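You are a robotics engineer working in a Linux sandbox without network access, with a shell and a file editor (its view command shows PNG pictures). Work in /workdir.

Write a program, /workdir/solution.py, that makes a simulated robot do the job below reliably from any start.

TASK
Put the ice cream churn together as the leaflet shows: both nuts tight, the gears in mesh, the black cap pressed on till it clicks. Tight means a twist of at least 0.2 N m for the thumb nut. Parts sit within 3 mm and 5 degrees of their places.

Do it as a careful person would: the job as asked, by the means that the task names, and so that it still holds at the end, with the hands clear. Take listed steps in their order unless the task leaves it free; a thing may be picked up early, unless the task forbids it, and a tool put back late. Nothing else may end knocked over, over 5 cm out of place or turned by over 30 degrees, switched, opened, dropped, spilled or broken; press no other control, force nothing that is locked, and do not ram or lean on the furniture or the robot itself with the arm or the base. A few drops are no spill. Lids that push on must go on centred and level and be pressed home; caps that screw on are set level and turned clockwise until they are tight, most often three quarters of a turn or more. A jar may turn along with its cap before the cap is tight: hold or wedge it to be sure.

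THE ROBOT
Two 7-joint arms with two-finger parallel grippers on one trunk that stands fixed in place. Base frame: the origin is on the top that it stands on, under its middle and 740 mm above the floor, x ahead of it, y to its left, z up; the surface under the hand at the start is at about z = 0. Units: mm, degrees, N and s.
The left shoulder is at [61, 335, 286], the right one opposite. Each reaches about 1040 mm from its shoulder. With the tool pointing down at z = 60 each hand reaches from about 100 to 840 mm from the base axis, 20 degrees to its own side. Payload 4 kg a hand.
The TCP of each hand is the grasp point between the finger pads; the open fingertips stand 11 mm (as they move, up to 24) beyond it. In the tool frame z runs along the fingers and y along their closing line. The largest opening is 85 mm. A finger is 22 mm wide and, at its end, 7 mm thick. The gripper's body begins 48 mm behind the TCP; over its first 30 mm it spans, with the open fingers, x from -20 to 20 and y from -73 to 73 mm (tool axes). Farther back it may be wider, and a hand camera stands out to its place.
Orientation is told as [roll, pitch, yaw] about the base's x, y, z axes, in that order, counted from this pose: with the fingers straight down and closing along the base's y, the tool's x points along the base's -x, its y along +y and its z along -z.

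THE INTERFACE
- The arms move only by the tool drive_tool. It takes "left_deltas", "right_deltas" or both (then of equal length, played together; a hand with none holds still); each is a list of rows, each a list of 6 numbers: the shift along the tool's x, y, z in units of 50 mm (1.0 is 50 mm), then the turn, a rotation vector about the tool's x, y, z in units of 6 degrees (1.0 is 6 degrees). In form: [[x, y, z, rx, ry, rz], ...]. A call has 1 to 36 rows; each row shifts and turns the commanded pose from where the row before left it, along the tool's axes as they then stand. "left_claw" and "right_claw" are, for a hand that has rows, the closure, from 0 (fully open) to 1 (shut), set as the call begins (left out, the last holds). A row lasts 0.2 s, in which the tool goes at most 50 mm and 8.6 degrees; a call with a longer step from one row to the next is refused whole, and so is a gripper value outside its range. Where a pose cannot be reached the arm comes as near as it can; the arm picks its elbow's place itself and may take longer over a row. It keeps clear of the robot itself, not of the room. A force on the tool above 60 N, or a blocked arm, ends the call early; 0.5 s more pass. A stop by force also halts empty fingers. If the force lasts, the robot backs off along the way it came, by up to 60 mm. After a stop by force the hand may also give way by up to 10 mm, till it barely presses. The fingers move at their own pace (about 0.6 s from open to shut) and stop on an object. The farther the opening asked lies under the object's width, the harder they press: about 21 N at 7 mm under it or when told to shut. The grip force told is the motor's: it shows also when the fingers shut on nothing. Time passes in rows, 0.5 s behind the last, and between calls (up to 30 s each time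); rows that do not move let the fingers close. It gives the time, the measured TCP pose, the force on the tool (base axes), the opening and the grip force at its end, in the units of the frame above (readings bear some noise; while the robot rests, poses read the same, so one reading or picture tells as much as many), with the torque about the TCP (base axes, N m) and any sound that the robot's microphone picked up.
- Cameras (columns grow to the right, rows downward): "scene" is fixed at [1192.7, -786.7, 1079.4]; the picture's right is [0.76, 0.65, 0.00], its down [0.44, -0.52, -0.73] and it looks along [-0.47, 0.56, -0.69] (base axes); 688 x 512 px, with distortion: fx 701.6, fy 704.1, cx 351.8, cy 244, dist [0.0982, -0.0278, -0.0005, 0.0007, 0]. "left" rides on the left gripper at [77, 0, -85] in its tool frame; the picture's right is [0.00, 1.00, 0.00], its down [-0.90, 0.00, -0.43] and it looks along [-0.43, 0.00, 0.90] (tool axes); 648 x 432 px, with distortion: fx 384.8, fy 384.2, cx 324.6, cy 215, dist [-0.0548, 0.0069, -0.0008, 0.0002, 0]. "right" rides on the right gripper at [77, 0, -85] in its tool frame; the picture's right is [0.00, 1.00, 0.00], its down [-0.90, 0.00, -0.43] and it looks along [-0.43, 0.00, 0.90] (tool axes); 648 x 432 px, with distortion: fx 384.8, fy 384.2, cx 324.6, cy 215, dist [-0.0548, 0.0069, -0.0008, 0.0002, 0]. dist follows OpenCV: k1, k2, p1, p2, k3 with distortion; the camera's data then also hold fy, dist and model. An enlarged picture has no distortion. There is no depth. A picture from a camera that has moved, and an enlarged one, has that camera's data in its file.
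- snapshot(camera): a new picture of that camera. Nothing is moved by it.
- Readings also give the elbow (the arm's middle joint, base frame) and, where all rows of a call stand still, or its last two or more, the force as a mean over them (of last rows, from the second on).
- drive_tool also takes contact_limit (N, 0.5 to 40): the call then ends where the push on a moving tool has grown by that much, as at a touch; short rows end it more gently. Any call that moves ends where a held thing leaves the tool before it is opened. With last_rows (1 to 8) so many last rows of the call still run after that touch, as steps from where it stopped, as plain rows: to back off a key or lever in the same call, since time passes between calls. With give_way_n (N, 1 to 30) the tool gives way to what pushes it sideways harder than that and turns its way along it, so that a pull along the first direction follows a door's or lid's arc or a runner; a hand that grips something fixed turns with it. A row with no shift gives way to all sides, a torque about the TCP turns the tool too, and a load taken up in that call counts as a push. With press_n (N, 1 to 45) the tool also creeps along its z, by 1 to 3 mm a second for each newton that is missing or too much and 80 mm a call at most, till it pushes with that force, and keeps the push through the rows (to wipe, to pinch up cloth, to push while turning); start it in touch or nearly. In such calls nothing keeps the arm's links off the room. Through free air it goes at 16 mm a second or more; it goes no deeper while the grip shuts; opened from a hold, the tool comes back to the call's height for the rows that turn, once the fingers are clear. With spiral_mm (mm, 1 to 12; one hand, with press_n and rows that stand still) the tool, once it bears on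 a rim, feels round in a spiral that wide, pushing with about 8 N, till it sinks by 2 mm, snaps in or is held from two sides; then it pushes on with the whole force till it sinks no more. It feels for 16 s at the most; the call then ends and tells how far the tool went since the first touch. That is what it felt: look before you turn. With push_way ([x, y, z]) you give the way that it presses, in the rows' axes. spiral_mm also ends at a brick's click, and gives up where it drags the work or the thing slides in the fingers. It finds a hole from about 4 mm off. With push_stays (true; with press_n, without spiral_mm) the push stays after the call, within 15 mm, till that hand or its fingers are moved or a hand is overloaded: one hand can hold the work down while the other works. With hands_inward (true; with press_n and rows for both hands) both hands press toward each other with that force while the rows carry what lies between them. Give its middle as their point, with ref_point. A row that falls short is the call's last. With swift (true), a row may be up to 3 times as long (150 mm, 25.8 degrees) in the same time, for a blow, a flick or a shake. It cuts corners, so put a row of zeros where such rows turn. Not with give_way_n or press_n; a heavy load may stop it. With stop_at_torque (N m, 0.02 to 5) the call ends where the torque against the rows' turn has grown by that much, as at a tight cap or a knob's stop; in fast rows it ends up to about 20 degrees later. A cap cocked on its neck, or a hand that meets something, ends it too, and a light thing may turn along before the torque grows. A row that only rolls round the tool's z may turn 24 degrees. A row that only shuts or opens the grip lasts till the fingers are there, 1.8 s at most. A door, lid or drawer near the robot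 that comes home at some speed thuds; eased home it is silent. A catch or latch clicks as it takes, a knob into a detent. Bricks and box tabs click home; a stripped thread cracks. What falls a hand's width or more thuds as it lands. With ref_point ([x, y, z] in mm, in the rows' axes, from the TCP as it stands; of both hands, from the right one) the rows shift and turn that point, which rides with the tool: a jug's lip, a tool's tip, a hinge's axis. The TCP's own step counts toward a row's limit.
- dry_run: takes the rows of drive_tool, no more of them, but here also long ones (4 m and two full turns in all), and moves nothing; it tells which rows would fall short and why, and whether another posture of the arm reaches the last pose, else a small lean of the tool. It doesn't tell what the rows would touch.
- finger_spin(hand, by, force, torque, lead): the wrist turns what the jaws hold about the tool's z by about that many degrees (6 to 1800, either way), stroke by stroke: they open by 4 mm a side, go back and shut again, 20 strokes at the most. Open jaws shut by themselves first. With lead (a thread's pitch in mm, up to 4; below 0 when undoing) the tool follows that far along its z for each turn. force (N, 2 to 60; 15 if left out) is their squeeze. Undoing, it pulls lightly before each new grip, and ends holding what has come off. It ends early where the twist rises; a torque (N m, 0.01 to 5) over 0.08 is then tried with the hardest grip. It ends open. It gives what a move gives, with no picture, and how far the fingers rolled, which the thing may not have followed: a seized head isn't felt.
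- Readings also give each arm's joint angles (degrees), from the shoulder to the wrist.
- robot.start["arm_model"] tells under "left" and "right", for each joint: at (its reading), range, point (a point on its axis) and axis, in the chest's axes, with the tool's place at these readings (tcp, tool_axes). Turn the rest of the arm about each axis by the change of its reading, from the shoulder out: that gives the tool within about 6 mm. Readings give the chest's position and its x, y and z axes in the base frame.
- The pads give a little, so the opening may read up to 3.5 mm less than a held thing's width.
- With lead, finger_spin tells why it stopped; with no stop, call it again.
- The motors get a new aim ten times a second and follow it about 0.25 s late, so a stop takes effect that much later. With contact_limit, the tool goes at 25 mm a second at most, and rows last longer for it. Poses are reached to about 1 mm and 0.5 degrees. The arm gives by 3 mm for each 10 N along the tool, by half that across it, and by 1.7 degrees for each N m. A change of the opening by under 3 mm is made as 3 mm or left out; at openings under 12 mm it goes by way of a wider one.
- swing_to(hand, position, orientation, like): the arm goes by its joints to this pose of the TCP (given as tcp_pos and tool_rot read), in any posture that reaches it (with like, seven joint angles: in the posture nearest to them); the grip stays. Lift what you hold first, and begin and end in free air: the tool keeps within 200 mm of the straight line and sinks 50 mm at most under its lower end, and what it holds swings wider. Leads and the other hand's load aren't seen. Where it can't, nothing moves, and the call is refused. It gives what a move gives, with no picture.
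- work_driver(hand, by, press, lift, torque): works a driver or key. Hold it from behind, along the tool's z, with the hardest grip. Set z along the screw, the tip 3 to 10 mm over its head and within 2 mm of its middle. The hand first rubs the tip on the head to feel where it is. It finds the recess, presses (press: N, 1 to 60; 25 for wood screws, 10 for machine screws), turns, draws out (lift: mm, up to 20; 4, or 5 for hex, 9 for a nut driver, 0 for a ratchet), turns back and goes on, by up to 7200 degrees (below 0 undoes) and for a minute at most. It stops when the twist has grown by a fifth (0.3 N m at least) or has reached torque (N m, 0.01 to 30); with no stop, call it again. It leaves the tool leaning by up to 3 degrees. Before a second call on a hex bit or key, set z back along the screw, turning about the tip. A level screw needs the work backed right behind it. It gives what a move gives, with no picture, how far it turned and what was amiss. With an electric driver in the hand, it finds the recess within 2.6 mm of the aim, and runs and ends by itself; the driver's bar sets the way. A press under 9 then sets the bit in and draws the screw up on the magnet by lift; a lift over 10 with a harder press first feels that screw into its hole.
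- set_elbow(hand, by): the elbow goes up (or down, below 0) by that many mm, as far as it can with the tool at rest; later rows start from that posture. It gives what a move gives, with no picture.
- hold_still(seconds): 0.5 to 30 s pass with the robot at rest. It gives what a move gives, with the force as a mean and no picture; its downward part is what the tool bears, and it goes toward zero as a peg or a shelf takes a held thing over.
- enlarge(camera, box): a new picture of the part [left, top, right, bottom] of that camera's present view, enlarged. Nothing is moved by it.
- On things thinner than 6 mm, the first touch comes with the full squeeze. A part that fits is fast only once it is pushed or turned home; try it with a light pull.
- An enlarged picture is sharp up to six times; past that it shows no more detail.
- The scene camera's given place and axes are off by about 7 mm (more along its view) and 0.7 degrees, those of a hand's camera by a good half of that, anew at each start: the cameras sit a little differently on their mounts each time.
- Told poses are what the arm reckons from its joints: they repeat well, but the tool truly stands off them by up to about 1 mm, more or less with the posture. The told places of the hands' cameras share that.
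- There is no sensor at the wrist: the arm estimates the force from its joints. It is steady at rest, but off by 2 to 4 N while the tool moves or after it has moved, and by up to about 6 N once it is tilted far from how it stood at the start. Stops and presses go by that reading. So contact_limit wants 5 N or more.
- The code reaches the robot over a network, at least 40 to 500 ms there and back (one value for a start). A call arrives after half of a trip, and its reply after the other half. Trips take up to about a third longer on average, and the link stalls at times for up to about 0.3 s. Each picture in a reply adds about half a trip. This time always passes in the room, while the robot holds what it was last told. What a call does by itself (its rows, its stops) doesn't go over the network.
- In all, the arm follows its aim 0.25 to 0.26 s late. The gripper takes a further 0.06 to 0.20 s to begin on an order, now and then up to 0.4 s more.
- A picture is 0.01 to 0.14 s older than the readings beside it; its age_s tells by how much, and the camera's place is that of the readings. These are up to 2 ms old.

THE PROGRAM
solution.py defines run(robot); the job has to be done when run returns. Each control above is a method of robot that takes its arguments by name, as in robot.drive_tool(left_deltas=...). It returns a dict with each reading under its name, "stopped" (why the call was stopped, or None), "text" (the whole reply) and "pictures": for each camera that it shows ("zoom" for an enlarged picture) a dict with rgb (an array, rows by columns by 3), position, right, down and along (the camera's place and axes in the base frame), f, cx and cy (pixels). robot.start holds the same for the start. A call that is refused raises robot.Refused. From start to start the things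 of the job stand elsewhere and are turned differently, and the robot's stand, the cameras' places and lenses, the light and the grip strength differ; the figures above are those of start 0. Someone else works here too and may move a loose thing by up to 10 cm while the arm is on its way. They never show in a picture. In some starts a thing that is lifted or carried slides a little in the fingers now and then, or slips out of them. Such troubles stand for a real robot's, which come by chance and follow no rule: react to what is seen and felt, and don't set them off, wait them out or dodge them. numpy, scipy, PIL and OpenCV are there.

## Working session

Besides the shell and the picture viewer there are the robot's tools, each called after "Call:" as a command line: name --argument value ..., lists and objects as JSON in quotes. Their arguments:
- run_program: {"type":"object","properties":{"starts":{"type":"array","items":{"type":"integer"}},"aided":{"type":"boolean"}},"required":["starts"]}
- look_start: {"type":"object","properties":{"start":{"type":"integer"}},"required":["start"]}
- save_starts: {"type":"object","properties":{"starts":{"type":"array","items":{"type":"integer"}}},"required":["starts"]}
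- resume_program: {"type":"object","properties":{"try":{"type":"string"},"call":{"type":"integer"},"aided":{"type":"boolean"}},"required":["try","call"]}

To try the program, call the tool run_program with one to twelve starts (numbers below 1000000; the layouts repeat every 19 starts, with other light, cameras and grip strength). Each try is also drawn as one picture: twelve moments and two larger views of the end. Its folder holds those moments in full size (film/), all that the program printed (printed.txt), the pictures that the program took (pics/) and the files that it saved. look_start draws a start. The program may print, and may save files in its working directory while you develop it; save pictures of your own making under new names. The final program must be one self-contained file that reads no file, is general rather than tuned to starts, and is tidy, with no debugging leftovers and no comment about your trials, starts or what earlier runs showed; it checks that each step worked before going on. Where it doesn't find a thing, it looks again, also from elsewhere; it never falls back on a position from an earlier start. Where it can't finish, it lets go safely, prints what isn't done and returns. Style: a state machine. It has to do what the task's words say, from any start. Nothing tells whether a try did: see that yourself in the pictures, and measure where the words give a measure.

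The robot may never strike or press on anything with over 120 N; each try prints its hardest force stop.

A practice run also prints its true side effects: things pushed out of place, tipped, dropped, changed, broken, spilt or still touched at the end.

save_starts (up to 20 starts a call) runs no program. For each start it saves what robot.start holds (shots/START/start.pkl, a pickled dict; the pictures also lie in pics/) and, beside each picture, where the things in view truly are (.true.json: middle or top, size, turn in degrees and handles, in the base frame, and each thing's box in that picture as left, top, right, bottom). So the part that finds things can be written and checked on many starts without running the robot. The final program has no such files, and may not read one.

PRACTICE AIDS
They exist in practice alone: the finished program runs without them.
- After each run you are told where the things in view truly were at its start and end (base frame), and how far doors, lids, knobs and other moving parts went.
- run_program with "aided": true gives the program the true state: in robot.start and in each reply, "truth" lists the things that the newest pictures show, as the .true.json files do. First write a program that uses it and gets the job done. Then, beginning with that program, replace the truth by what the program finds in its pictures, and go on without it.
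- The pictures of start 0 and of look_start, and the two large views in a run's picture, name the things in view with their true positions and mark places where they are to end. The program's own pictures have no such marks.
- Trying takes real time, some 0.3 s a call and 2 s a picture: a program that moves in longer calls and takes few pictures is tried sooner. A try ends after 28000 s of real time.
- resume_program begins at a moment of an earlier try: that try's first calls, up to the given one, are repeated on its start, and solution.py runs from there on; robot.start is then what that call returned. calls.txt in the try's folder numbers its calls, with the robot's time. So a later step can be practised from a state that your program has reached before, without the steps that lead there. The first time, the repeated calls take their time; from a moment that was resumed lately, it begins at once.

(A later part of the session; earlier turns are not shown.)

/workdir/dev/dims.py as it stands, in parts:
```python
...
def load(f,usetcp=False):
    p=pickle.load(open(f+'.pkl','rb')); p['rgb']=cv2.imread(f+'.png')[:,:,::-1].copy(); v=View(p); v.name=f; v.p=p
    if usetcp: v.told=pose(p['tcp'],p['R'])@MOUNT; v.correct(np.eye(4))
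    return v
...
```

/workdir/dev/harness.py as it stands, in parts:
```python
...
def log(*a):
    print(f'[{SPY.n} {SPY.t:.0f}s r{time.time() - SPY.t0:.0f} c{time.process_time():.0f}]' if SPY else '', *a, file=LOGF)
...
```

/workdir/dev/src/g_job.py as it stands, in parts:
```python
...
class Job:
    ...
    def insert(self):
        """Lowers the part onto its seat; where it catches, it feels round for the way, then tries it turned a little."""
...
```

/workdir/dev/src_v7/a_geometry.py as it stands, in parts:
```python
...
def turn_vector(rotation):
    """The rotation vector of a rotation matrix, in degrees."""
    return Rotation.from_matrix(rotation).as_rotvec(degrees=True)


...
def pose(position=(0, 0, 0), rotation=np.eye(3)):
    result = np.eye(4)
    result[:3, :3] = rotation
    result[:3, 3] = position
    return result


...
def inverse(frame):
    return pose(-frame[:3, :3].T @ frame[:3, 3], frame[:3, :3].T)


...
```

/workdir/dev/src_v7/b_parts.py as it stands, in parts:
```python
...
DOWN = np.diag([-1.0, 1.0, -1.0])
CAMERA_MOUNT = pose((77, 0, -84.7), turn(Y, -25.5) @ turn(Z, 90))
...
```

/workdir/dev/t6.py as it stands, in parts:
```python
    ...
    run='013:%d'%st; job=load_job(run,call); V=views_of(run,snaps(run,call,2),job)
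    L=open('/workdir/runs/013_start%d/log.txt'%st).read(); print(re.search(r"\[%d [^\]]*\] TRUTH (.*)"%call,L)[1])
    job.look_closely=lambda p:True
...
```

```bash
cd /workdir/dev; python3 lv.py 020:207 0 59 r | cut -c1-200 | head -75; echo; python3 lv.py 020:207 171 178 a | cut -c1-260
```

```text
4 12s STATE survey
14 24s RECOG 001_14_recog_pail [550. -23.33 76.] match 0.55 len 1673 merit 848 (549.5 -4.8 9.1 yaw 89.8 tilt 0.4)
14 24s RECOG pail [690. -23.33 76.] match 0.16 len 30 merit -67 (691.3 23.2 10.9 yaw 156.2 tilt 0.7)
14 24s TRACK 002 pail match 0.54 len 1648 (548.0 -4.2 11.0 yaw 89.6 tilt 0.0) d=[-1.52 0.61 -0.02] r=[-0. -0.02 -0.24]
22 58s RECOG pail [550. 0. 76.] match 0.48 len 3856 merit 1390 (548.6 -3.9 11.0 yaw 89.6 tilt 0.4)
22 58s RECOG pail [573.33 -140. 76.] match 0.10 len 666 merit -2761 (614.6 -168.9 11.3 yaw 60.8 tilt 2.6)
22 58s TRACK 004 pail match 0.47 len 4849 (549.0 -4.4 11.0 yaw 89.6 tilt 0.1) d=[0.41 -0.53 -0.] r=[0.08 0.03 0.05]
25 76s RECOG block [432.67 -139.33 66.] match 0.62 len 957 merit 612 (452.0 -147.0 9.1 yaw -95.5 tilt 0.6)
25 76s RECOG block [498.67 -227.33 66.] match 0.60 len 1059 merit 630 (513.2 -238.1 9.1 yaw -90.5 tilt 0.3)
25 76s RECOG block [645.33 -168.67 66.] match 0.66 len 1090 merit 753 (656.9 -172.0 11.4 yaw 74.3 tilt 1.3)
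25 76s RECOG block [630.67 -242. 66.] match 0.55 len 784 merit 393 (650.8 -236.3 9.9 yaw 88.1 tilt 1.0)
25 76s RECOG bridge [568.67 158.67 26.] match 0.57 len 1613 merit 877 (576.6 150.8 20.0 yaw -0.3 tilt 3.5)
25 76s RECOG canister [550. -376. 116.] match 0.50 len 744 merit 652 (552.5 -372.6 1.5 yaw 1.2 tilt 0.8)
25 76s RECOG paddle [495.86 260.98 81.] match 0.43 len 960 merit 205 (496.8 263.4 9.3 yaw 89.6 tilt 0.7)
25 76s RECOG paddle [496.67 233.33 76.] match 0.42 len 1275 merit 217 (497.6 262.6 9.9 yaw 89.9 tilt 0.7)
25 76s RECOG paddle [676.67 -413.33 76.] match 0.07 len 108 merit -773 (641.8 -448.6 1.8 yaw 86.6 tilt 3.9)
25 76s RECOG paddle [515. 256.67 19.] match 0.28 len 801 merit -415 (514.5 261.3 9.6 yaw -91.1 tilt 27.7)
25 76s RECOG paddle [655. -315. 19.] match 0.21 len 192 merit -241 (615.1 -298.8 47.5 yaw 93.2 tilt 99.2)
25 76s RECOG paddle [503.33 361.67 19.] match 0.25 len 591 merit -448 (431.5 328.7 13.3 yaw 90.6 tilt 30.6)
25 76s RECOG lid [678.33 -326.67 21.] match 0.64 len 627 merit 418 (675.0 -338.1 8.0 yaw -0.2 tilt 0.8)
29 114s RECOG 007_29_recog_crankgear [489.33 381.33 17.] match 0.50 len 759 merit 304 (493.5 371.1 11.4 yaw -79.4 tilt 0.2)
33 126s RECOG 008_33_recog_thumbnut [722.33 165. 20.] match 0.81 len 240 merit 206 (718.8 165.2 10.3 yaw -13.1 tilt 1.2)
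33 126s RECOG small gear [722.33 165. 20.] match 0.14 len 99 merit -267 (708.6 177.0 27.0 yaw 78.6 tilt 95.7)
37 143s RECOG thumb nut [429. 227.33 20.] match 0.18 len 43 merit -71 (428.7 217.2 8.7 yaw 5.1 tilt 61.3)
37 143s RECOG 009_37_recog_smallgear [429. 227.33 20.] match 0.45 len 294 merit 74 (429.3 228.5 12.1 yaw 32.2 tilt 1.8)
41 160s RECOG 010_41_recog_thumbnut [528. 249.33 20.] match 0.54 len 158 merit 77 (526.5 250.0 11.8 yaw 23.1 tilt 0.6)
41 160s RECOG small gear [528. 249.33 20.] match 0.12 len 72 merit -256 (515.9 257.6 16.0 yaw 123.0 tilt 110.6)
45 176s RECOG 011_45_recog_blackcap [436. 294. 19.] match 0.49 len 103 merit 40 (435.2 293.0 10.3 yaw 1.3 tilt 1.1)
55 195s RECOG paddle [495.86 260.98 81.] match 0.43 len 960 merit 205 (496.8 263.4 9.3 yaw 89.6 tilt 0.7)
55 195s RECOG paddle [496.67 240. 76.] match 0.42 len 1273 merit 212 (497.6 262.5 9.9 yaw 89.9 tilt 0.7)
55 195s RECOG paddle [676.67 -413.33 76.] match 0.05 len 80 merit -822 (638.1 -406.5 -1.2 yaw 134.6 tilt 2.2)
55 195s RECOG paddle [515. 268.33 19.] match 0.28 len 801 merit -407 (514.5 261.3 9.6 yaw -91.1 tilt 27.7)
55 195s RECOG paddle [538.33 338.33 19.] match 0.20 len 541 merit -745 (500.0 334.9 66.0 yaw -96.5 tilt 107.9)
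55 195s RECOG paddle [445. 11.67 19.] match 0.50 len 1270 merit 522 (424.0 85.8 50.2 yaw -117.1 tilt 99.8)
59 230s RECOG paddle [423.77 4.73 36.23] match 0.29 len 402 merit -192 (426.2 -4.3 -9.5 yaw 90.3 tilt 8.0)
59 230s RECOG 012_59_recog_paddle [423.77 4.73 36.23] match 0.56 len 773 merit 407 (377.2 3.4 75.1 yaw 20.0 tilt 104.6)
59 230s STATE approach plan right canister final from (552.5 -372.6 1.5 yaw 1.2 tilt 0.8) lean 1 grip [6.88 39. 118.41] goal (549.0 -4.4 21.0 yaw 44.6 tilt 0.0)

171 473s TRACK 047 block match 0.59 len 126 (594.0 36.8 21.4 yaw 45.0 tilt 0.1) d=[0.48 -0.45 1.26] r=[0.07 0.09 0.24]
171 473s STATE choose block
171 473s STATE approach plan left paddle final from (377.2 3.4 75.1 yaw 20.0 tilt 104.6) lean 53 grip [17.69 -0. 165.21] goal (550.2 -6.7 25.2 yaw -150.0 tilt 0.0)
172 480s {n22} [400.5 -559.3 379.8] [0.2 -0.1 89.8] [0.2 -0.6 -1.6] 27.2 
173 486s {n24 claw 0.68} [416.7 254.6 162.5] [41.4 16.6 125.9] [-0.4 4.0 1.7] 27.2 
175 489s {n9} [418.7 193.1 75.9] [37.4 39.9 103.5] [-6.1 1.7 3.8] 27.2 
176 489s TRACK 050 paddle match 0.60 len 205 (376.3 3.4 75.5 yaw 21.6 tilt 105.0) d=[-0.85 -0.04 0.39] r=[-0.46 -1.09 0.32]
176 489s STATE grasp paddle
177 492s {n12 contact_limit: 6.0} [411.0 181.1 61.7] [36.0 41.0 103.4] [-2.3 4.6 3.6] 27.2 TOUCH 
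177 492s TROUBLE grasp the fingers met something on the way to the paddle
177 492s STATE recover paddle
178 495s {n8} [425.3 207.6 87.0] [37.2 40.7 103.4] [-9.5 -1.4 -2.0] 26.2 
178 495s STATE choose paddle
178 495s STATE survey paddle
```

```bash
cd /workdir/dev; python3 lv.py 020:215 326 362 r | cut -c1-220; ls ../runs/020_start215 | grep "_33[0-9]_\|_340_"
```

```text
326 926s {n5 press_n: 8.0  spiral_mm: 3.0} [448.5 -95.0 204.8] [-0.2 5.0 -155.9] [-2.1 0.6 0.8] 24.0 stopped in row 5 (left hand): it sank and bears again or is held from two sides {the left tool went since the first tou
327 977s finger_spin {hand: left by: 720 force: 15 torque: 0.33 lead: 1.0} [449.5 -94.8 199.8] [-0.2 -5.1 23.8] [-3.1 -0.5 1.6] 36.9 {fingers rolled: 720.0 strokes: 5}
329 1038s finger_spin {hand: left by: 720 force: 15 torque: 0.33 lead: 1.0} [450.1 -94.1 200.9] [-0.5 0.2 23.9] [-2.9 0.8 1.0] 36.4 {fingers rolled: 720.0 strokes: 5}
331 1098s finger_spin {hand: left by: 720 force: 15 torque: 0.33 lead: 1.0} [450.6 -94.3 199.7] [-0.6 0.2 23.3] [-1.8 1.6 1.1] 36.4 {fingers rolled: 720.0 strokes: 5}
333 1112s finger_spin {hand: left by: 720 force: 15 torque: 0.33 lead: 1.0} [454.9 -94.2 198.6] [-0.6 -0.4 -1.3] [-2.3 2.1 1.0] 36.4 the twist at the wrist rose to the torque asked for {fingers rolled: 11.0 strokes: 2}
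336 1116s TRACK 133 thumbnut match 0.08 len 11 (453.5 -91.9 170.3 yaw -44.0 tilt 0.0) d=[0.23 -0.27 0.33] r=[0. 0. 0.94]
340 1124s TRACK 142 thumbnut match 0.09 len 26 (453.2 -91.3 170.3 yaw -46.4 tilt 0.0) d=[-0.02 0.3 0.26] r=[0. 0. -1.42]
340 1124s RECOG 151_340_recog_thumbnut [453.25 -91.58 178.32] match 0.37 len 106 merit -4 (460.1 -99.4 176.2 yaw 36.5 tilt 56.6)
340 1124s TROUBLE verify the thumb nut isnt home
341 1133s STATE survey thumb nut
347 1144s RECOG 152_347_recog_pail [410. -23.33 76.] match 0.52 len 1365 merit 600 (449.6 -9.4 9.7 yaw 91.3 tilt 0.9)
347 1144s TRACK 153 pail match 0.48 len 1267 (448.4 -8.9 11.0 yaw 90.3 tilt 0.0) d=[-1.17 0.46 -0.04] r=[-0.03 -0.01 -0.98]
360 1182s RECOG thumb nut [209. -509.67 20.] match 0.19 len 57 merit -89 (205.2 -515.4 14.9 yaw -49.8 tilt 98.6)
360 1182s RECOG small gear [209. -509.67 20.] match 0.14 len 95 merit -265 (208.0 -518.4 12.6 yaw -22.5 tilt 73.8)
ov_133_336_track_thumbnut.jpg
ov_134_336_track_thumbnut.jpg
ov_135_336_track_thumbnut.jpg
ov_136_336_track_thumbnut.jpg
ov_137_336_track_thumbnut.jpg
ov_138_336_track_thumbnut.jpg
ov_139_336_track_thumbnut.jpg
ov_140_336_track_thumbnut.jpg
ov_141_336_track_thumbnut.jpg
ov_142_340_track_thumbnut.jpg
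ov_143_340_track_thumbnut.jpg
ov_144_340_track_thumbnut.jpg
ov_145_340_track_thumbnut.jpg
ov_146_340_track_thumbnut.jpg
ov_147_340_track_thumbnut.jpg
ov_148_340_track_thumbnut.jpg
ov_149_340_track_thumbnut.jpg
ov_150_340_track_thumbnut.jpg
ov_151_340_recog_thumbnut.jpg
```

```bash
cd /workdir/dev; cat mont.py; cd ../runs; python3 - <<'EOF'
import cv2,numpy as np,glob
a=[cv2.imread(f) for f in ['020_start207/ov_012_59_recog_paddle.jpg','020_start215/ov_142_340_track_thumbnut.jpg']]
b=[cv2.imread(glob.glob('020_start207/ov_050_*')[0]),cv2.imread('020_start215/ov_133_336_track_thumbnut.jpg')]
im=np.vstack([a[0],a[1],np.hstack(b)])
cv2.imwrite('/tmp/a.png',im)
EOF
cd /workdir/dev; python3 lv.py 020:215 308 327 a | cut -c1-300;  python3 lv.py 020:215 0 84 r | grep -i "pail\|\[" | grep "pail" | cut -c1-200
```

```text
import sys,cv2,numpy as np,os
def mont(files,out='/tmp/a.png',cols=3,w=648,gamma=1.0):
    ims=[]
    for f in files:
        a=cv2.imread(f) if isinstance(f,str) else f
        if a is None: continue
        a=cv2.resize(a,(w,int(a.shape[0]*w/a.shape[1])),interpolation=cv2.INTER_AREA if w<a.shape[1] else cv2.INTER_CUBIC)
        if gamma!=1: a=(255*(a/255.)**gamma).astype(np.uint8)
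        if isinstance(f,str): cv2.putText(a,os.path.basename(f)[:-4],(4,14),0,0.5,(0,255,255),1)
        ims.append(a)
    h=max(a.shape[0] for a in ims)
    ims=[cv2.copyMakeBorder(a,0,h-a.shape[0],0,0,0) for a in ims]
    while len(ims)%cols: ims.append(ims[0]*0)
    cv2.imwrite(out,np.vstack([np.hstack(ims[i:i+cols]) for i in range(0,len(ims),cols)]))
if __name__=='__main__':
    mont(sys.argv[3:],cols=int(sys.argv[1]),w=int(sys.argv[2]),gamma=float(os.environ.get('G',1)),out=os.environ.get('O','/tmp/a.png'))
308 880s {n7} [385.2 354.8 82.5] [-1.0 -0.6 -104.4] [-2.3 0.5 1.9] 47.2 
309 880s TRACK 128 thumbnut match 0.91 len 125 (385.5 357.5 9.9 yaw -0.5 tilt 0.5) d=[0.84 0.42 1.75] r=[-0.13 -0.77 -0.92]
309 880s STATE grasp thumb nut
310 884s {n12 contact_limit: 6.0} [384.1 354.5 39.6] [-0.2 -0.2 -105.3] [-2.1 0.2 1.5] 47.2 
311 886s {n1 claw 1.0} [384.3 354.5 39.6] [-0.2 -0.2 -105.3] [-1.9 -0.1 1.6] 25.2 
312 888s {n6} [384.3 355.0 74.1] [-0.2 -0.2 -105.3] [-3.7 0.1 -1.8] 25.2 
312 888s STATE carry thumb nut
313 888s HELD 129 thumbnut match 0.96 len 106 tool axes d=[-2.98 -0.54 -1.26] r=[-0.25 0.22 -0.06] hold [0.34 0.08 28.41]
314 896s {n25} [446.6 -96.6 224.5] [0.0 -0.1 -149.9] [-3.2 1.2 1.4] 25.2 
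314 896s STATE align thumb nut
315 899s {n8} [496.6 -46.4 265.5] [0.0 -0.1 -149.9] [-3.5 0.5 -0.1] 25.2 
317 903s {n11} [443.3 -28.4 231.0] [0.0 -0.1 -149.8] [-3.3 0.4 -0.9] 25.2 
319 906s {n7} [443.7 -97.8 224.7] [-0.1 -0.1 -150.3] [-3.3 1.2 0.5] 25.2 
320 906s HELD 130 thumbnut match 0.88 len 96 tool axes d=[-0.03 -0.02 0.06] r=[0.08 0.14 -0.23] hold [0.31 0.07 28.47]
320 906s TRACK 131 pail match 0.67 len 1955 (453.2 -3.6 10.0 yaw 90.0 tilt 0.0) d=[3.84 1.81 -1.02] r=[0. -0.04 0.06]
320 906s STATE insert thumb nut
321 911s {n5} [450.3 -93.4 213.5] [-0.2 -0.1 -149.8] [-3.2 -0.2 0.7] 25.2 
322 912s {n7 contact_limit: 6.0} [452.8 -91.4 206.5] [-0.4 -0.1 -150.2] [-3.7 1.9 2.5] 24.0 TOUCH 
323 912s HELD 132 thumbnut match 0.84 len 89 tool axes d=[-0.36 -0. -0.39] r=[0.23 -4.89 -5.85] hold [-0.05 0.06 28.08]
324 915s {n2} [453.0 -91.9 209.9] [-0.4 -0.1 -150.2] [-2.7 0.8 -0.4] 24.0 
325 917s {n7 contact_limit: 6.0} [452.5 -92.4 207.0] [-0.2 4.8 -155.8] [-3.4 1.4 1.5] 24.0 TOUCH 
326 926s {n5 press_n: 8.0  spiral_mm: 3.0} [448.5 -95.0 204.8] [-0.2 5.0 -155.9] [-2.1 0.6 0.8] 24.0 stopped in row 5 (left hand): it sank and bears again or is held from two sides {the left tool went since the first touch: [-3.2 -3.3 -2.5]}
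326 926s STATE tighten thumb nut
327 977s finger_spin {hand: left by: 720 force: 15 torque: 0.33 lead: 1.0} [449.5 -94.8 199.8] [-0.2 -5.1 23.8] [-3.1 -0.5 1.6] 36.9 {fingers rolled: 720.0 strokes: 5}
12 20s RECOG 001_12_recog_pail [456.67 23.33 76.] match 0.60 len 2282 merit 1364 (448.2 -5.9 10.3 yaw 90.0 tilt 0.4)
12 20s RECOG pail [456.67 -116.67 76.] match 0.13 len 451 merit -1423 (501.3 -74.7 10.6 yaw 165.5 tilt 1.5)
12 20s TRACK 002 pail match 0.59 len 2233 (447.9 -5.4 11.0 yaw 90.0 tilt 0.1) d=[-0.34 0.49 -0.04] r=[-0.05 -0.02 0.01]
20 42s RECOG pail [433.33 0. 76.] match 0.51 len 4919 merit 2125 (448.3 -5.9 9.9 yaw 90.1 tilt 0.3)
20 42s RECOG pail [106.67 -116.67 76.] match 0.21 len 559 merit -725 (100.6 -113.2 9.9 yaw 119.8 tilt 1.0)
20 42s TRACK 004 pail match 0.46 len 5358 (447.8 -5.6 10.9 yaw 90.1 tilt 0.1) d=[-0.43 0.34 -0.11] r=[-0.06 -0.06 0.08]
```

View /tmp/a.png

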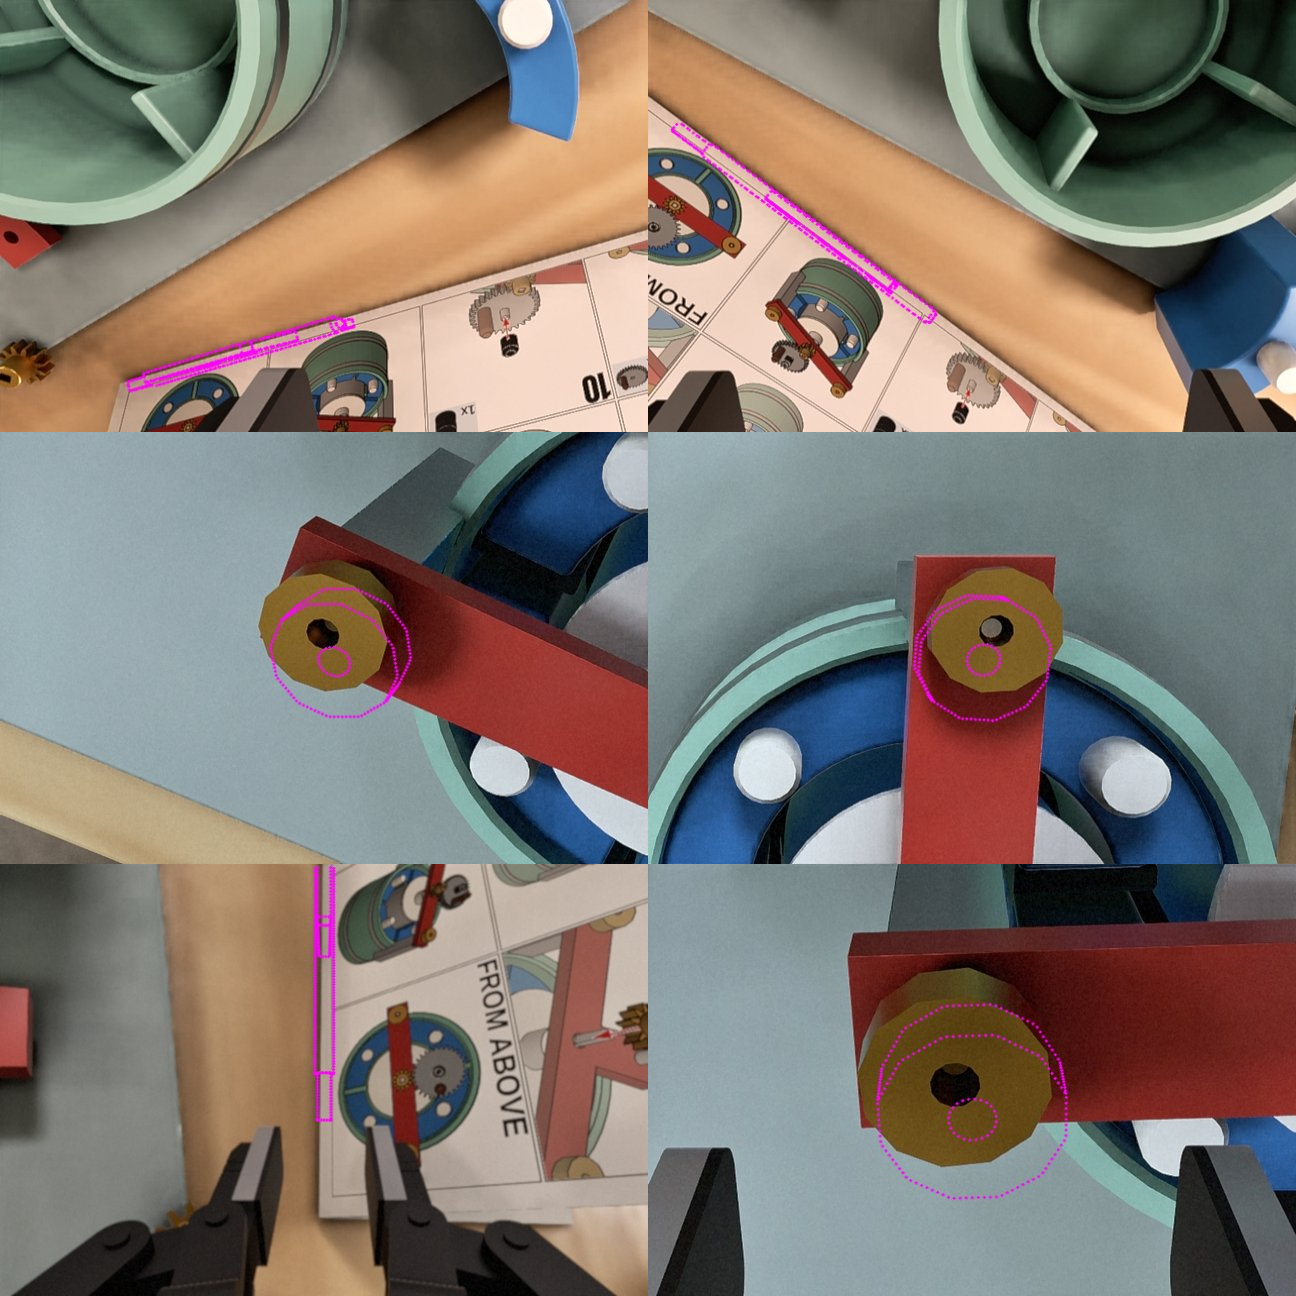

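```bash
cd /workdir/dev; sed -n 1,135p src/c_vision.py; cat lib.py
```

```text
# ---------------------------------------------------------------- pictures and edge fitting


class Camera:
    """An ideal camera at a pose, with the things known to stand in its way as (shape, frame) pairs."""

    def __init__(self, frame, focal=385.0, centre=(324, 216), size=(648, 432), blockers=()):
        self.focal, self.centre, self.size = float(focal), np.array(centre, float), np.array(size)
        self.blockers = list(blockers)
        self.place(frame)

    def place(self, frame):
        self.frame, self.from_base, self.eye = frame, inverse(frame), frame[:3, 3]

    def pixels(self, camera_points):
        return camera_points[..., :2] / np.maximum(camera_points[..., 2:], 1.0) * self.focal + self.centre

    def project(self, points):
        return self.pixels(transform(self.from_base, points))

    def inside(self, pixels, margin=2):
        return np.all((pixels >= margin) & (pixels <= self.size - 1 - margin), axis=-1)

    def at_height(self, pixels, z):
        """Where the rays through these pixels meet the level z."""
        flat = (np.asarray(pixels, float) - self.centre) / self.focal
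        rays = np.concatenate([flat, np.ones(flat.shape[:-1] + (1,))], -1) @ self.frame[:3, :3].T
        return self.eye + rays * ((z - self.eye[2]) / np.minimum(rays[..., 2:], -1e-3))

    def blocked(self, points, others=()):
        """Which points are hidden by the blockers or by other (shape, frame) pairs."""
        result = np.zeros(len(points), bool)
        if not len(points):
            return result
        lengths = np.linalg.norm(points - self.eye, axis=1)
        rays = (points - self.eye) / lengths[:, None]
        aim = unit(rays.mean(0))
        cone = math.acos(min((rays @ aim).min(), 1))
        for shape, frame in [*others, *self.blockers]:
            axes = frame[:3, :3]
            eye, way = (self.eye - frame[:3, 3]) @ axes, aim @ axes
            to_middle = shape.middle - eye
            distance = math.sqrt(to_middle @ to_middle)
            if distance < shape.radius or (math.acos(min(way @ to_middle / distance, 1))
                                           < cone + math.asin(shape.radius / distance)):
                result |= shape.hides(eye, rays @ axes, lengths - 0.4, way, cone)
        return result

    def edges(self, shape, frame, most=900):
        """The shape's edge points that this view shows: their indices, and how many points each stands for."""
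        placed = self.from_base @ frame
        index = shape.contour(inverse(placed)[:3, 3])
        points = transform(placed, shape.points[index])
        index = index[(points[:, 2] > 20) & self.inside(self.pixels(points), 3)]
        stride = max(len(index) / most, 1)
        index = index[(np.arange(int(len(index) / stride)) * stride).astype(int)]
        return index[~self.blocked(transform(frame, shape.points[index]), [(shape, frame)])], stride

    def trace(self, shape, frame, index, stride):
        """For edge points: their place in the camera's frame, pixel, normal and length in the picture."""
        placed = self.from_base @ frame
        points = transform(placed, shape.points[index])
        pixels = self.pixels(points)
        along = self.pixels(points + shape.steps[index] @ placed[:3, :3].T) - pixels
        lengths = np.linalg.norm(along, axis=1) + 1e-9
        return points, pixels, along[:, ::-1] * (1, -1) / lengths[:, None], lengths * stride


class View(Camera):
    """An undistorted picture; correction is the camera's true pose in the frame of its told pose."""

    def __init__(self, picture, correction, opening):
        axes = Rotation.from_matrix(np.column_stack([picture["right"], picture["down"], picture["along"]]))
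        self.told, self.rgb = pose(picture["position"], axes.as_matrix()), picture["rgb"]
        size = self.rgb.shape[1::-1]
        self.tool = self.told @ inverse(CAMERA_MOUNT)
        self.fingers = finger_shape(round(opening)), self.tool
        super().__init__(self.told @ correction, picture["f"], (picture["cx"], picture["cy"]), size, [self.fingers])
        if picture.get("dist") is not None:
            lens = np.array([[self.focal, 0, self.centre[0]], [0, picture["fy"], self.centre[1]], [0, 0, 1]])
            ideal = lens.copy()
            ideal[1, 1] = self.focal
            maps = cv2.initUndistortRectifyMap(lens, np.array(picture["dist"], float), None, ideal, size, cv2.CV_32FC1)
            self.rgb = cv2.remap(self.rgb, *maps, cv2.INTER_CUBIC, borderMode=cv2.BORDER_REPLICATE)
        tone = cv2.GaussianBlur((self.rgb.astype(np.float32) / 255 + 0.02) ** 0.8 * 255, (0, 0), 0.9)
        self.slopes = [cv2.Sobel(tone, cv2.CV_32F, dx, 1 - dx, scale=1 / 8) for dx in (1, 0)]
        self.grain = float(np.percentile(np.linalg.norm(self.slopes[0], axis=2)[::4, ::4], 35))
        self.neutral = np.array([95.0, 101.0, 97.0])
        self._maps, self._tints, self._silhouettes = {}, {}, {}

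    def silhouette(self, shape, frame):
        key = id(shape), frame.tobytes()
        if key not in self._silhouettes:
            mask = np.zeros(self.rgb.shape[:2], np.uint8)
            triangles = transform(self.from_base @ frame, shape.triangles)
            for corners in self.pixels(triangles[(triangles[..., 2] > 20).all(1)]).round().astype(np.int32):
                cv2.fillConvexPoly(mask, corners, 1)
            self._silhouettes[key] = cv2.dilate(mask, np.ones((5, 5), np.uint8)) > 0
        return self._silhouettes[key]

    def unblocked(self):
        """The pixels that show none of the blockers."""
        return ~np.any([self.silhouette(*blocker) for blocker in self.blockers], axis=0)

    def balance(self, board):
        """Takes the board's colour for neutral, which evens out the light and the camera's cast."""
        samples = self.rgb[self.silhouette(BOARD.shape, board) & self.unblocked()]
        if len(samples) > 3000:
            self.neutral, self._tints = np.median(samples, 0), {}

    def tint(self, name):
        """The pixels of a named colour or look, as ones."""
        if not self._tints:
            light = cv2.GaussianBlur(self.rgb.astype(np.float32), (0, 0), 0.8) / self.neutral
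            logs, bright = np.log(light + 0.06), light.max(2)
            red, blue = logs[..., 0] - logs[..., 1], logs[..., 2] - logs[..., 1]
            grey = (np.abs(red - 0.11) < 0.06) & (np.abs(blue - 0.02) < 0.075)
            around = cv2.morphologyEx(bright, cv2.MORPH_CLOSE, np.ones((29, 29), np.uint8))
            self._tints = {"green": (red < -0.15) & (blue < 0), "blue": (blue > 0.22) & (red < -0.1),
                           "red": (red > 0.5) & (blue > -0.4), "brass": (red + blue < -0.17) & (red > 0.05),
                           "cream": (np.abs(red - 0.15) < 0.07) & (blue < -0.14) & (red + blue < -0.02),
                           "white": grey & (bright > 1.5), "grey": grey & (bright > 0.4), "dark": bright < 0.33,
                           "black": (bright < 0.45 * np.minimum(around, 1)) & (np.abs(red + blue) < 0.3) & (red < 0.3),
                           "wood": (red - blue > 0.5) & (np.abs(red + blue) < 0.15) & (bright > 0.8),
                           "paper": (red - blue < 0.45) & (red > -0.05) & (bright > 1.25),
                           "edges": np.linalg.norm(np.hypot(*self.slopes), axis=2) > 12}
        return self._tints[name].astype(np.float32)

    def brightness(self, points):
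        columns, rows = np.clip(self.project(points), 0, self.size - 1).round().astype(int).T
        return float(self.rgb[rows, columns].mean())

    def _saturate(self, slope):
        return slope ** 2 / (slope ** 2 + (1.5 + 2.5 * self.grain) ** 2)
import glob,sys,os,json,pickle,time
for _f in sorted(glob.glob('/workdir/dev/src/*.py')): exec(compile(open(_f).read(),_f,'exec'))
exec(open('/workdir/dev/harness.py').read().replace("open('log.txt', 'w', buffering=1)","sys.stdout"))
from mont import mont
def pic(d,n):
    calls=[l.split() for l in open(d+'/calls.txt')]; shots=[int(c[0]) for c in calls if c[-1] in ('enlarge','snapshot')]
    fs=sorted((f for f in glob.glob(f'{d}/pics/*.png') if not os.path.basename(f).startswith('000_')),key=lambda f:int(os.path.basename(f).split('_')[0]))
    f=fs[shots.index(n)]; p=json.load(open(f[:-4]+'.json')); p['rgb']=cv2.imread(f)[:,:,::-1].copy(); return p
def dataset(d):
    D=pickle.load(open(d+'/data.pkl','rb')); out=[]
    for tag,side,n,tool,w in D['views']:
        v=View(pic(d,n),D['cal'][side],w); v.tag=tag; v.side=side; out.append(v)
    return D,out
class FakeRobot:
    Refused=KeyError
    def __init__(s,n): s.start=pickle.load(open(f'/workdir/shots/{n%19}/start.pkl','rb'))
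def load_job(run,call):
    d='/workdir/runs/'+run.replace(':','_start'); C=pickle.load(open(d+'/ckpt.pkl','rb'))
    c=C[max(k for k in C if k<=call)]; job=Job(FakeRobot(int(run.split(':')[1])))
    src=open('/workdir/dev/trace.py').read(); i=src.index('def restore_state'); j=src.index('STATES ='); exec(src[i:j],globals())
    restore_state(job,c)
    for h in job.hands:
        h.told=h.tool; h.roll=float(h.posture(h.tool)[2]); h.width=c['hands'][job.hands.index(h)].get('width',85.)
    print('loaded',c['n'],c['state']); return job
```

```bash
cd /workdir/dev; grep -n "CAMERA_MOUNT" src/*.py | cut -c1-220; sed -n 1,40p probe_mount.py; python3 - <<'EOF'
from lib import *
import glob
def mount(st,side):
    p=st['pictures'][side]
    R=Rotation.from_euler("xyz", st[side+"_tool_rot"], degrees=True).as_matrix()
    tool=pose(st[side+'_tcp_pos'],R@DOWN)
    cam=pose(p['position'],Rotation.from_matrix(np.column_stack([p["right"], p["down"], p["along"]])).as_matrix())
    m=inverse(tool)@cam
    return m[:3,3]-CAMERA_MOUNT[:3,3], turn_vector(m[:3,:3]@CAMERA_MOUNT[:3,:3].T), p['f']
for d in sorted(glob.glob('/workdir/shots/*'),key=lambda d:int(d.split('/')[-1]))[:22]:
    st=pickle.load(open(d+'/start.pkl','rb'))
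    print(d.split('/')[-1],*mount(st,'left'),*mount(st,'right'))
EOF
```

```text
src/b_parts.py:6:CAMERA_MOUNT = pose((77, 0, -84.7), turn(Y, -25.5) @ turn(Z, 90))
src/c_vision.py:77:        self.tool = self.told @ inverse(CAMERA_MOUNT)
src/e_hand.py:167:        return Camera(tool @ CAMERA_MOUNT @ self.correction)
src/e_hand.py:192:            view.place(CAMERA_MOUNT)
src/e_hand.py:194:        offsets = grid((9, 1), (9, 1), (12, 1.5)) @ CAMERA_MOUNT[:3, :3].T
src/e_hand.py:201:        self.correction = inverse(CAMERA_MOUNT) @ inverse(frame) @ CAMERA_MOUNT
src/f_room.py:153:                tools.append(pose(target - sights[-1] * (distance + radius) - rotation @ CAMERA_MOUNT[:3, 3], rotation))
src/f_room.py:164:                if self.in_sight(transform(tool, CAMERA_MOUNT[:3, 3]), target, radius):

def run(robot):
    h = Hand(robot, "right")
    h.set_opening(0)
    def tool(a, b, z):
        return pose((680, -560, z), turn(Y, -(90 - b)) @ DOWN @ turn(Z, -a))
    h.move([tool_at((600, -560, 300), np.zeros(4))])
    h.move([tool(0, 10, 200)])
    for a, b in ((0, 10), (0, 0), (0, 25), (25, 10), (45, 10), (45, 0), (60, 5), (-25, 10), (-45, 10), (-45, 0), (-60, 5)):
        h.move([tool(a, b, 150)])
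        h.move([tool(a, b, 120)])
        t = h.feel_to(tool(a, b, 20))
        d = -h.told[2, :3]
        print("a", a, "b", b, "touch", t, "z %.1f" % h.told[2, 3], "d", np.round(d, 3), "model %.1f" % (gripper_corners(0) @ d).max(), h.force, h.reply["right_wrist_torque"])
        if (a, b) in ((0, 10), (45, 10)):
            p = robot.snapshot(camera="scene")["pictures"]["scene"]
        h.move([raised(h.tool, 150 - h.tool[2, 3])])
0 [-0.2  0.8 -0.5] [ 0.1  -0.02 -0.03] 384.8 [ 0.5  -0.84  0.3 ] [ 0.06  0.03 -0.04] 384.8
1 [ 0.7  0.3 -0.5] [-0.02  0.    0.07] 384.8 [-0.45 -1.27  0.43] [0.01 0.02 0.08] 384.8
2 [-0.3  -0.65 -0.6 ] [-0.08  0.04  0.07] 384.8 [-0.8  1.1  0.4] [-0.08  0.02  0.12] 384.8
3 [-0.8   0.25 -0.6 ] [0.06 0.03 0.05] 384.8 [1.05 0.21 0.46] [ 0.02 -0.04  0.03] 384.8
4 [-0.45 -0.65 -0.04] [ 0.03  0.1  -0.02] 384.8 [-0.7  0.8  0.3] [0.06 0.06 0.  ] 384.8
5 [-0.8 -0.8 -0.5] [-0.    0.05 -0.02] 384.8 [-0.19  0.9   0.33] [ 0.01  0.05 -0.05] 384.8
6 [-0.75  0.2  -0.33] [0.05 0.09 0.06] 384.8 [0.4 0.9 0.5] [-0.01  0.05  0.06] 384.8
7 [ 0.05 -0.85 -0.53] [-0.06  0.11 -0.07] 384.8 [-1.35  0.4   0.53] [-0.04  0.06 -0.06] 384.8
8 [-0.4  0.4 -0.3] [ 0.03 -0.   -0.03] 384.8 [ 0.35 -0.5   0.36] [-0.01  0.06 -0.08] 384.8
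9 [-1.1   0.35 -0.5 ] [ 0.12  0.02 -0.08] 384.8 [0.8  0.34 0.7 ] [ 0.05 -0.02 -0.05] 384.8
10 [-0.2  0.6 -0.6] [-0.08 -0.01  0.02] 384.8 [ 0.8  -1.04  0.5 ] [-0.14 -0.06 -0.01] 384.8
11 [ 0.2  0.7 -0.6] [0.04 0.07 0.04] 384.8 [ 0.45 -0.95  0.26] [0.11 0.03 0.04] 384.8
12 [ 0.65 -0.6  -0.36] [0.01 0.03 0.03] 384.8 [-1.35 -0.4   0.37] [0.05 0.09 0.07] 384.8
13 [-0.2   0.55 -0.6 ] [-0.06 -0.01 -0.  ] 384.8 [ 0.85 -0.19  0.54] [-0.07 -0.06 -0.02] 384.8
14 [ 0.2  0.6 -0.1] [ 0.02 -0.13 -0.01] 384.8 [ 0.6  -0.94 -0.  ] [-0.07 -0.12 -0.09] 384.8
15 [-0.4 -0.6 -0.9] [ 0.    0.06 -0.01] 384.8 [-0.15  1.15  0.33] [-0.01  0.01  0.02] 384.8
16 [-0.3  0.5 -0.5] [-0.07 -0.06 -0.06] 384.8 [ 1.  -0.2  0.4] [-0.11 -0.14 -0.03] 384.8
17 [ 0.56  0.4  -0.31] [-0.07  0.04 -0.06] 384.8 [-0.4 -1.1  0.4] [-0.06  0.   -0.03] 384.8
18 [ 0.6  -0.01 -0.1 ] [ 0.05 -0.12  0.11] 384.8 [-0.3  -0.95  0.6 ] [-0.01 -0.09  0.14] 384.8
```

Call:
save_starts --starts '[215,207,214,221]'

```text
shots/215: start.pkl, pics/000_scene.true.json, pics/000_right.true.json, pics/000_left.true.json
shots/207: start.pkl, pics/000_scene.true.json, pics/000_right.true.json, pics/000_left.true.json
shots/214: start.pkl, pics/000_scene.true.json, pics/000_right.true.json, pics/000_left.true.json
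shots/221: start.pkl, pics/000_scene.true.json, pics/000_right.true.json, pics/000_left.true.json
```

```bash
cd /workdir/dev; cat > t12.py <<'EOF'
from lib import *
def mount(st,side):
    p=st['pictures'][side]
    R=Rotation.from_euler("xyz", st[side+"_tool_rot"], degrees=True).as_matrix()
    tool=pose(st[side+'_tcp_pos'],R@DOWN)
    cam=pose(p['position'],Rotation.from_matrix(np.column_stack([p["right"], p["down"], p["along"]])).as_matrix())
    m=inverse(tool)@cam
    return m[:3,3]-CAMERA_MOUNT[:3,3], turn_vector(m[:3,:3]@CAMERA_MOUNT[:3,:3].T), p['f'], p['cx'],p['cy']
if __name__=='__main__':
  for n in (215,6,207,17,214,5,221,12):
    st=pickle.load(open(f'/workdir/shots/{n}/start.pkl','rb'))
    print(n,*mount(st,'left'),*mount(st,'right'), st['left_tcp_pos'], st['pictures']['left']['position'])
  print([k for k in st]); print([k for k in st['pictures']['left']])
EOF
python3 t12.py; python3 - <<'EOF'
import sys; sys.path.insert(0,'/workdir/dev')
from lib import *
import re
# told tool of the last drive vs. tool from the next picture
def series(run,side):
    d='/workdir/runs/'+run
    calls=[l.split() for l in open(d+'/calls.txt')]; shots=[int(c[0]) for c in calls if c[-1] in ('enlarge','snapshot')]
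    fs=sorted((f for f in glob.glob(f'{d}/pics/*.json') if not os.path.basename(f).startswith('000_')),key=lambda f:int(os.path.basename(f).split('_')[0]))
    out=[]
    for l in open(d+'/log.txt'):
        m=re.match(r"\[(\d+) .*drive_tool \{'(\w+)_deltas.*?\} \[(.*?)\] \[(.*?)\]",l)
        if m and m[2]==side and int(m[1])+1 in shots:
            p=json.load(open(fs[shots.index(int(m[1])+1)]))
            tool=pose(eval(m[3]),Rotation.from_euler("xyz", eval(m[4]), degrees=True).as_matrix()@DOWN)
            cam=pose(p['position'],Rotation.from_matrix(np.column_stack([p["right"], p["down"], p["along"]])).as_matrix())
            e=inverse(tool)@cam@inverse(CAMERA_MOUNT)
            if np.linalg.norm(e[:3,3])<15: out.append([int(m[1]),*e[:3,3],*turn_vector(e[:3,:3])])
    return np.array(out)
for run in ['020_start215','020_start207','020_start214','020_start221','020_start213','020_start216','020_start217','020_start218']:
    for side in ('left','right'):
        s=series(run,side); print(run,side,len(s),s[:,1:].mean(0),s[:,1:].std(0))
print(series('020_start215','left'))
EOF
```

```text
215 [2.3 0.2 1.1] [ 0.12 -0.04 -0.05] 384.8 324.6 215.0 [0.25 0.5  0.27] [ 0.08  0.02 -0.04] 384.8 324.6 215.0 [440.5, 131.8, 338.7] [361.2 132.  422.3]
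6 [-0.75  0.2  -0.33] [0.05 0.09 0.06] 384.8 324.6 215.0 [0.4 0.9 0.5] [-0.01  0.05  0.06] 384.8 324.6 215.0 [357.5, 117.4, 381.9] [281.1 117.6 466.8]
207 [ 0.15  0.71 -0.16] [-0.01  0.05  0.  ] 384.8 324.6 215.0 [ 0.45 -0.64  0.66] [ 0.02  0.07 -0.03] 384.8 324.6 215.0 [416.5, 193.9, 352.3] [339.5 195.  437.3]
17 [ 0.56  0.4  -0.31] [-0.07  0.04 -0.06] 384.8 324.6 215.0 [-0.4 -1.1  0.4] [-0.06  0.   -0.03] 384.8 324.6 215.0 [428.8, 165.8, 371.6] [350.8 166.5 456.2]
214 [ 0.05 -0.87 -0.43] [-0.01  0.02  0.02] 384.8 324.6 215.0 [-1.15  0.27  0.27] [-0.07 -0.03 -0.02] 384.8 324.6 215.0 [351.8, 135.1, 372.0] [274.6 134.1 457. ]
5 [-0.8 -0.8 -0.5] [-0.    0.05 -0.02] 384.8 324.6 215.0 [-0.19  0.9   0.33] [ 0.01  0.05 -0.05] 384.8 324.6 215.0 [412.2, 203.6, 329.9] [336.  202.8 415.1]
221 [ 0.2  0.4 -0.4] [-0.01  0.04 -0.02] 384.8 324.6 215.0 [ 0.2 -0.7  0.5] [-0.03  0.01  0.03] 384.8 324.6 215.0 [426.0, 172.6, 370.4] [348.8 173.  455.5]
12 [ 0.65 -0.6  -0.36] [0.01 0.03 0.03] 384.8 324.6 215.0 [-1.35 -0.4   0.37] [0.05 0.09 0.07] 384.8 324.6 215.0 [440.4, 132.5, 346.3] [362.9 131.9 431.5]
['stopped', 'text', 'time_s', 'left_tcp_pos', 'left_tool_rot', 'left_wrist_force', 'left_wrist_torque', 'left_width', 'left_grasp_force', 'left_joint angles', 'left_elbow', 'right_tcp_pos', 'right_tool_rot', 'right_wrist_force', 'right_wrist_torque', 'right_width', 'right_grasp_force', 'right_joint angles', 'right_elbow', 'chest position', 'chest axes', 'pictures', 'arm_model']
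['position', 'right', 'down', 'along', 'f', 'cx', 'cy', 'fy', 'dist', 'model', 'age_s', 'rgb']
020_start215 left 44 [ 3.01  0.06  1.04 -0.04 -0.   -0.04] [0.49 0.45 0.25 0.07 0.05 0.08]
020_start215 right 151 [-0.24 -0.01  0.34 -0.02  0.02 -0.06] [0.6  0.63 0.22 0.06 0.07 0.06]
020_start207 left 149 [-0.2  -0.08 -0.36  0.    0.01 -0.  ] [0.43 0.51 0.21 0.05 0.04 0.04]
020_start207 right 71 [-0.39 -0.03  0.32  0.01  0.02  0.  ] [0.6  0.58 0.23 0.05 0.04 0.04]
020_start214 left 70 [-0.11  0.1  -0.41  0.    0.02 -0.01] [0.58 0.44 0.22 0.05 0.05 0.04]
020_start214 right 45 [ 0.2  -0.63  0.38  0.04  0.02  0.01] [0.46 0.59 0.27 0.03 0.05 0.03]
020_start221 left 90 [-0.35 -0.12 -0.34  0.01 -0.   -0.01] [0.45 0.42 0.17 0.03 0.04 0.03]
020_start221 right 49 [ 0.03  0.51  0.29 -0.   -0.01 -0.  ] [0.57 0.25 0.18 0.04 0.03 0.03]
020_start213 left 42 [-0.07 -0.09 -0.26 -0.01  0.02  0.01] [0.51 0.35 0.26 0.04 0.03 0.04]
020_start213 right 81 [-0.53  0.12  0.29 -0.01  0.02  0.  ] [0.41 0.63 0.24 0.03 0.04 0.03]
020_start216 left 74 [-0.52 -0.09 -0.46  0.05  0.03 -0.  ] [0.53 0.48 0.21 0.07 0.07 0.03]
020_start216 right 40 [-0.15  0.29  0.49  0.02  0.03  0.  ] [0.88 0.47 0.15 0.07 0.08 0.03]
020_start217 left 78 [-0.26  0.37 -0.35 -0.01  0.02 -0.13] [0.44 0.51 0.18 0.04 0.03 0.04]
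020_start217 right 55 [ 0.49  0.15  0.37  0.01  0.03 -0.12] [0.33 0.68 0.23 0.03 0.03 0.03]
020_start218 left 103 [ 0.03 -0.49 -0.43 -0.02  0.04  0.03] [0.54 0.45 0.25 0.05 0.04 0.04]
020_start218 right 30 [-0.16  0.14  0.37  0.01  0.02  0.03] [0.54 0.93 0.27 0.04 0.05 0.04]
[[  5.     2.03   0.3    1.13   0.02  -0.05  -0.06]
 [  9.     2.03   0.3    1.03   0.12  -0.05  -0.05]
 [ 11.     2.03   0.3    1.03   0.12  -0.05  -0.06]
 [ 13.     2.24   0.3    0.84   0.11  -0.04  -0.05]
 [ 15.     3.12   0.45   1.    -0.08   0.     0.02]
 [ 17.     3.66   0.06   0.95  -0.13  -0.07  -0.11]
 [ 19.     3.51   0.08   0.75  -0.14  -0.07  -0.01]
 [ 21.     2.22   0.39   0.95  -0.05  -0.05   0.03]
 [ 23.     2.77   0.96   1.19  -0.03  -0.06  -0.13]
 [ 25.     3.04   0.17   0.8   -0.11  -0.04  -0.07]
 [ 27.     2.93   0.83   1.07  -0.03  -0.08  -0.04]
 [ 29.     3.     0.9    0.79   0.03  -0.04   0.  ]
 [ 31.     3.23   0.59   0.7   -0.04  -0.06  -0.08]
 [ 33.     3.23   0.1    0.45  -0.06   0.05  -0.12]
 [ 35.     3.25  -0.2    0.7   -0.03  -0.04  -0.06]
 [ 37.     3.53   0.58   1.41   0.01   0.01   0.01]
 [ 51.     3.27   0.4    0.84  -0.15  -0.02  -0.11]
 [ 53.     3.04  -0.47   0.84  -0.11   0.09  -0.06]
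 [ 55.     3.83  -0.27   1.43  -0.08  -0.01  -0.06]
 [ 57.     2.8   -0.68   1.27  -0.07   0.05  -0.16]
 [126.     3.45   0.06   0.83  -0.07  -0.04  -0.1 ]
 [128.     3.27  -0.01   1.25  -0.02   0.01  -0.07]
 [233.     3.2   -0.33   1.22  -0.05   0.07  -0.1 ]
 [235.     3.34  -0.36   1.39  -0.13   0.04  -0.13]
 [239.     3.42  -0.19   1.09  -0.09   0.02  -0.04]
 [242.     3.09  -0.71   0.99  -0.03   0.07  -0.05]
 [244.     3.12  -0.49   1.5   -0.09   0.09  -0.03]
 [246.     2.97  -0.62   1.23  -0.1    0.12  -0.01]
 [252.     3.14  -0.69   1.11  -0.03   0.07  -0.09]
 [306.     2.84   0.61   0.68  -0.09  -0.09  -0.05]
 [308.     3.07   0.52   0.92  -0.04  -0.01   0.4 ]
 [312.     3.19   0.59   1.15  -0.06  -0.05  -0.02]
 [315.     3.31  -0.07   1.33  -0.05  -0.02  -0.09]
 [317.     3.35   0.27   1.34  -0.04  -0.01   0.02]
 [319.     3.44   0.24   0.68  -0.06   0.02  -0.03]
 [322.     3.46   0.4    0.73  -0.06   0.05  -0.05]
 [335.     2.21   0.31   0.99   0.05  -0.03  -0.05]
 [337.     2.28  -0.11   1.49   0.07  -0.01   0.03]
 [339.     2.2   -0.72   1.32   0.1    0.06   0.05]
 [343.     2.04  -0.22   0.88   0.1    0.03   0.  ]
 [348.     3.38  -0.25   1.18  -0.04   0.02   0.03]
 [350.     3.51   0.13   1.08  -0.06  -0.03   0.02]
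 [352.     3.02  -0.39   0.94  -0.07   0.07  -0.06]
 [354.     3.48  -0.54   1.1   -0.11   0.08  -0.07]]
```

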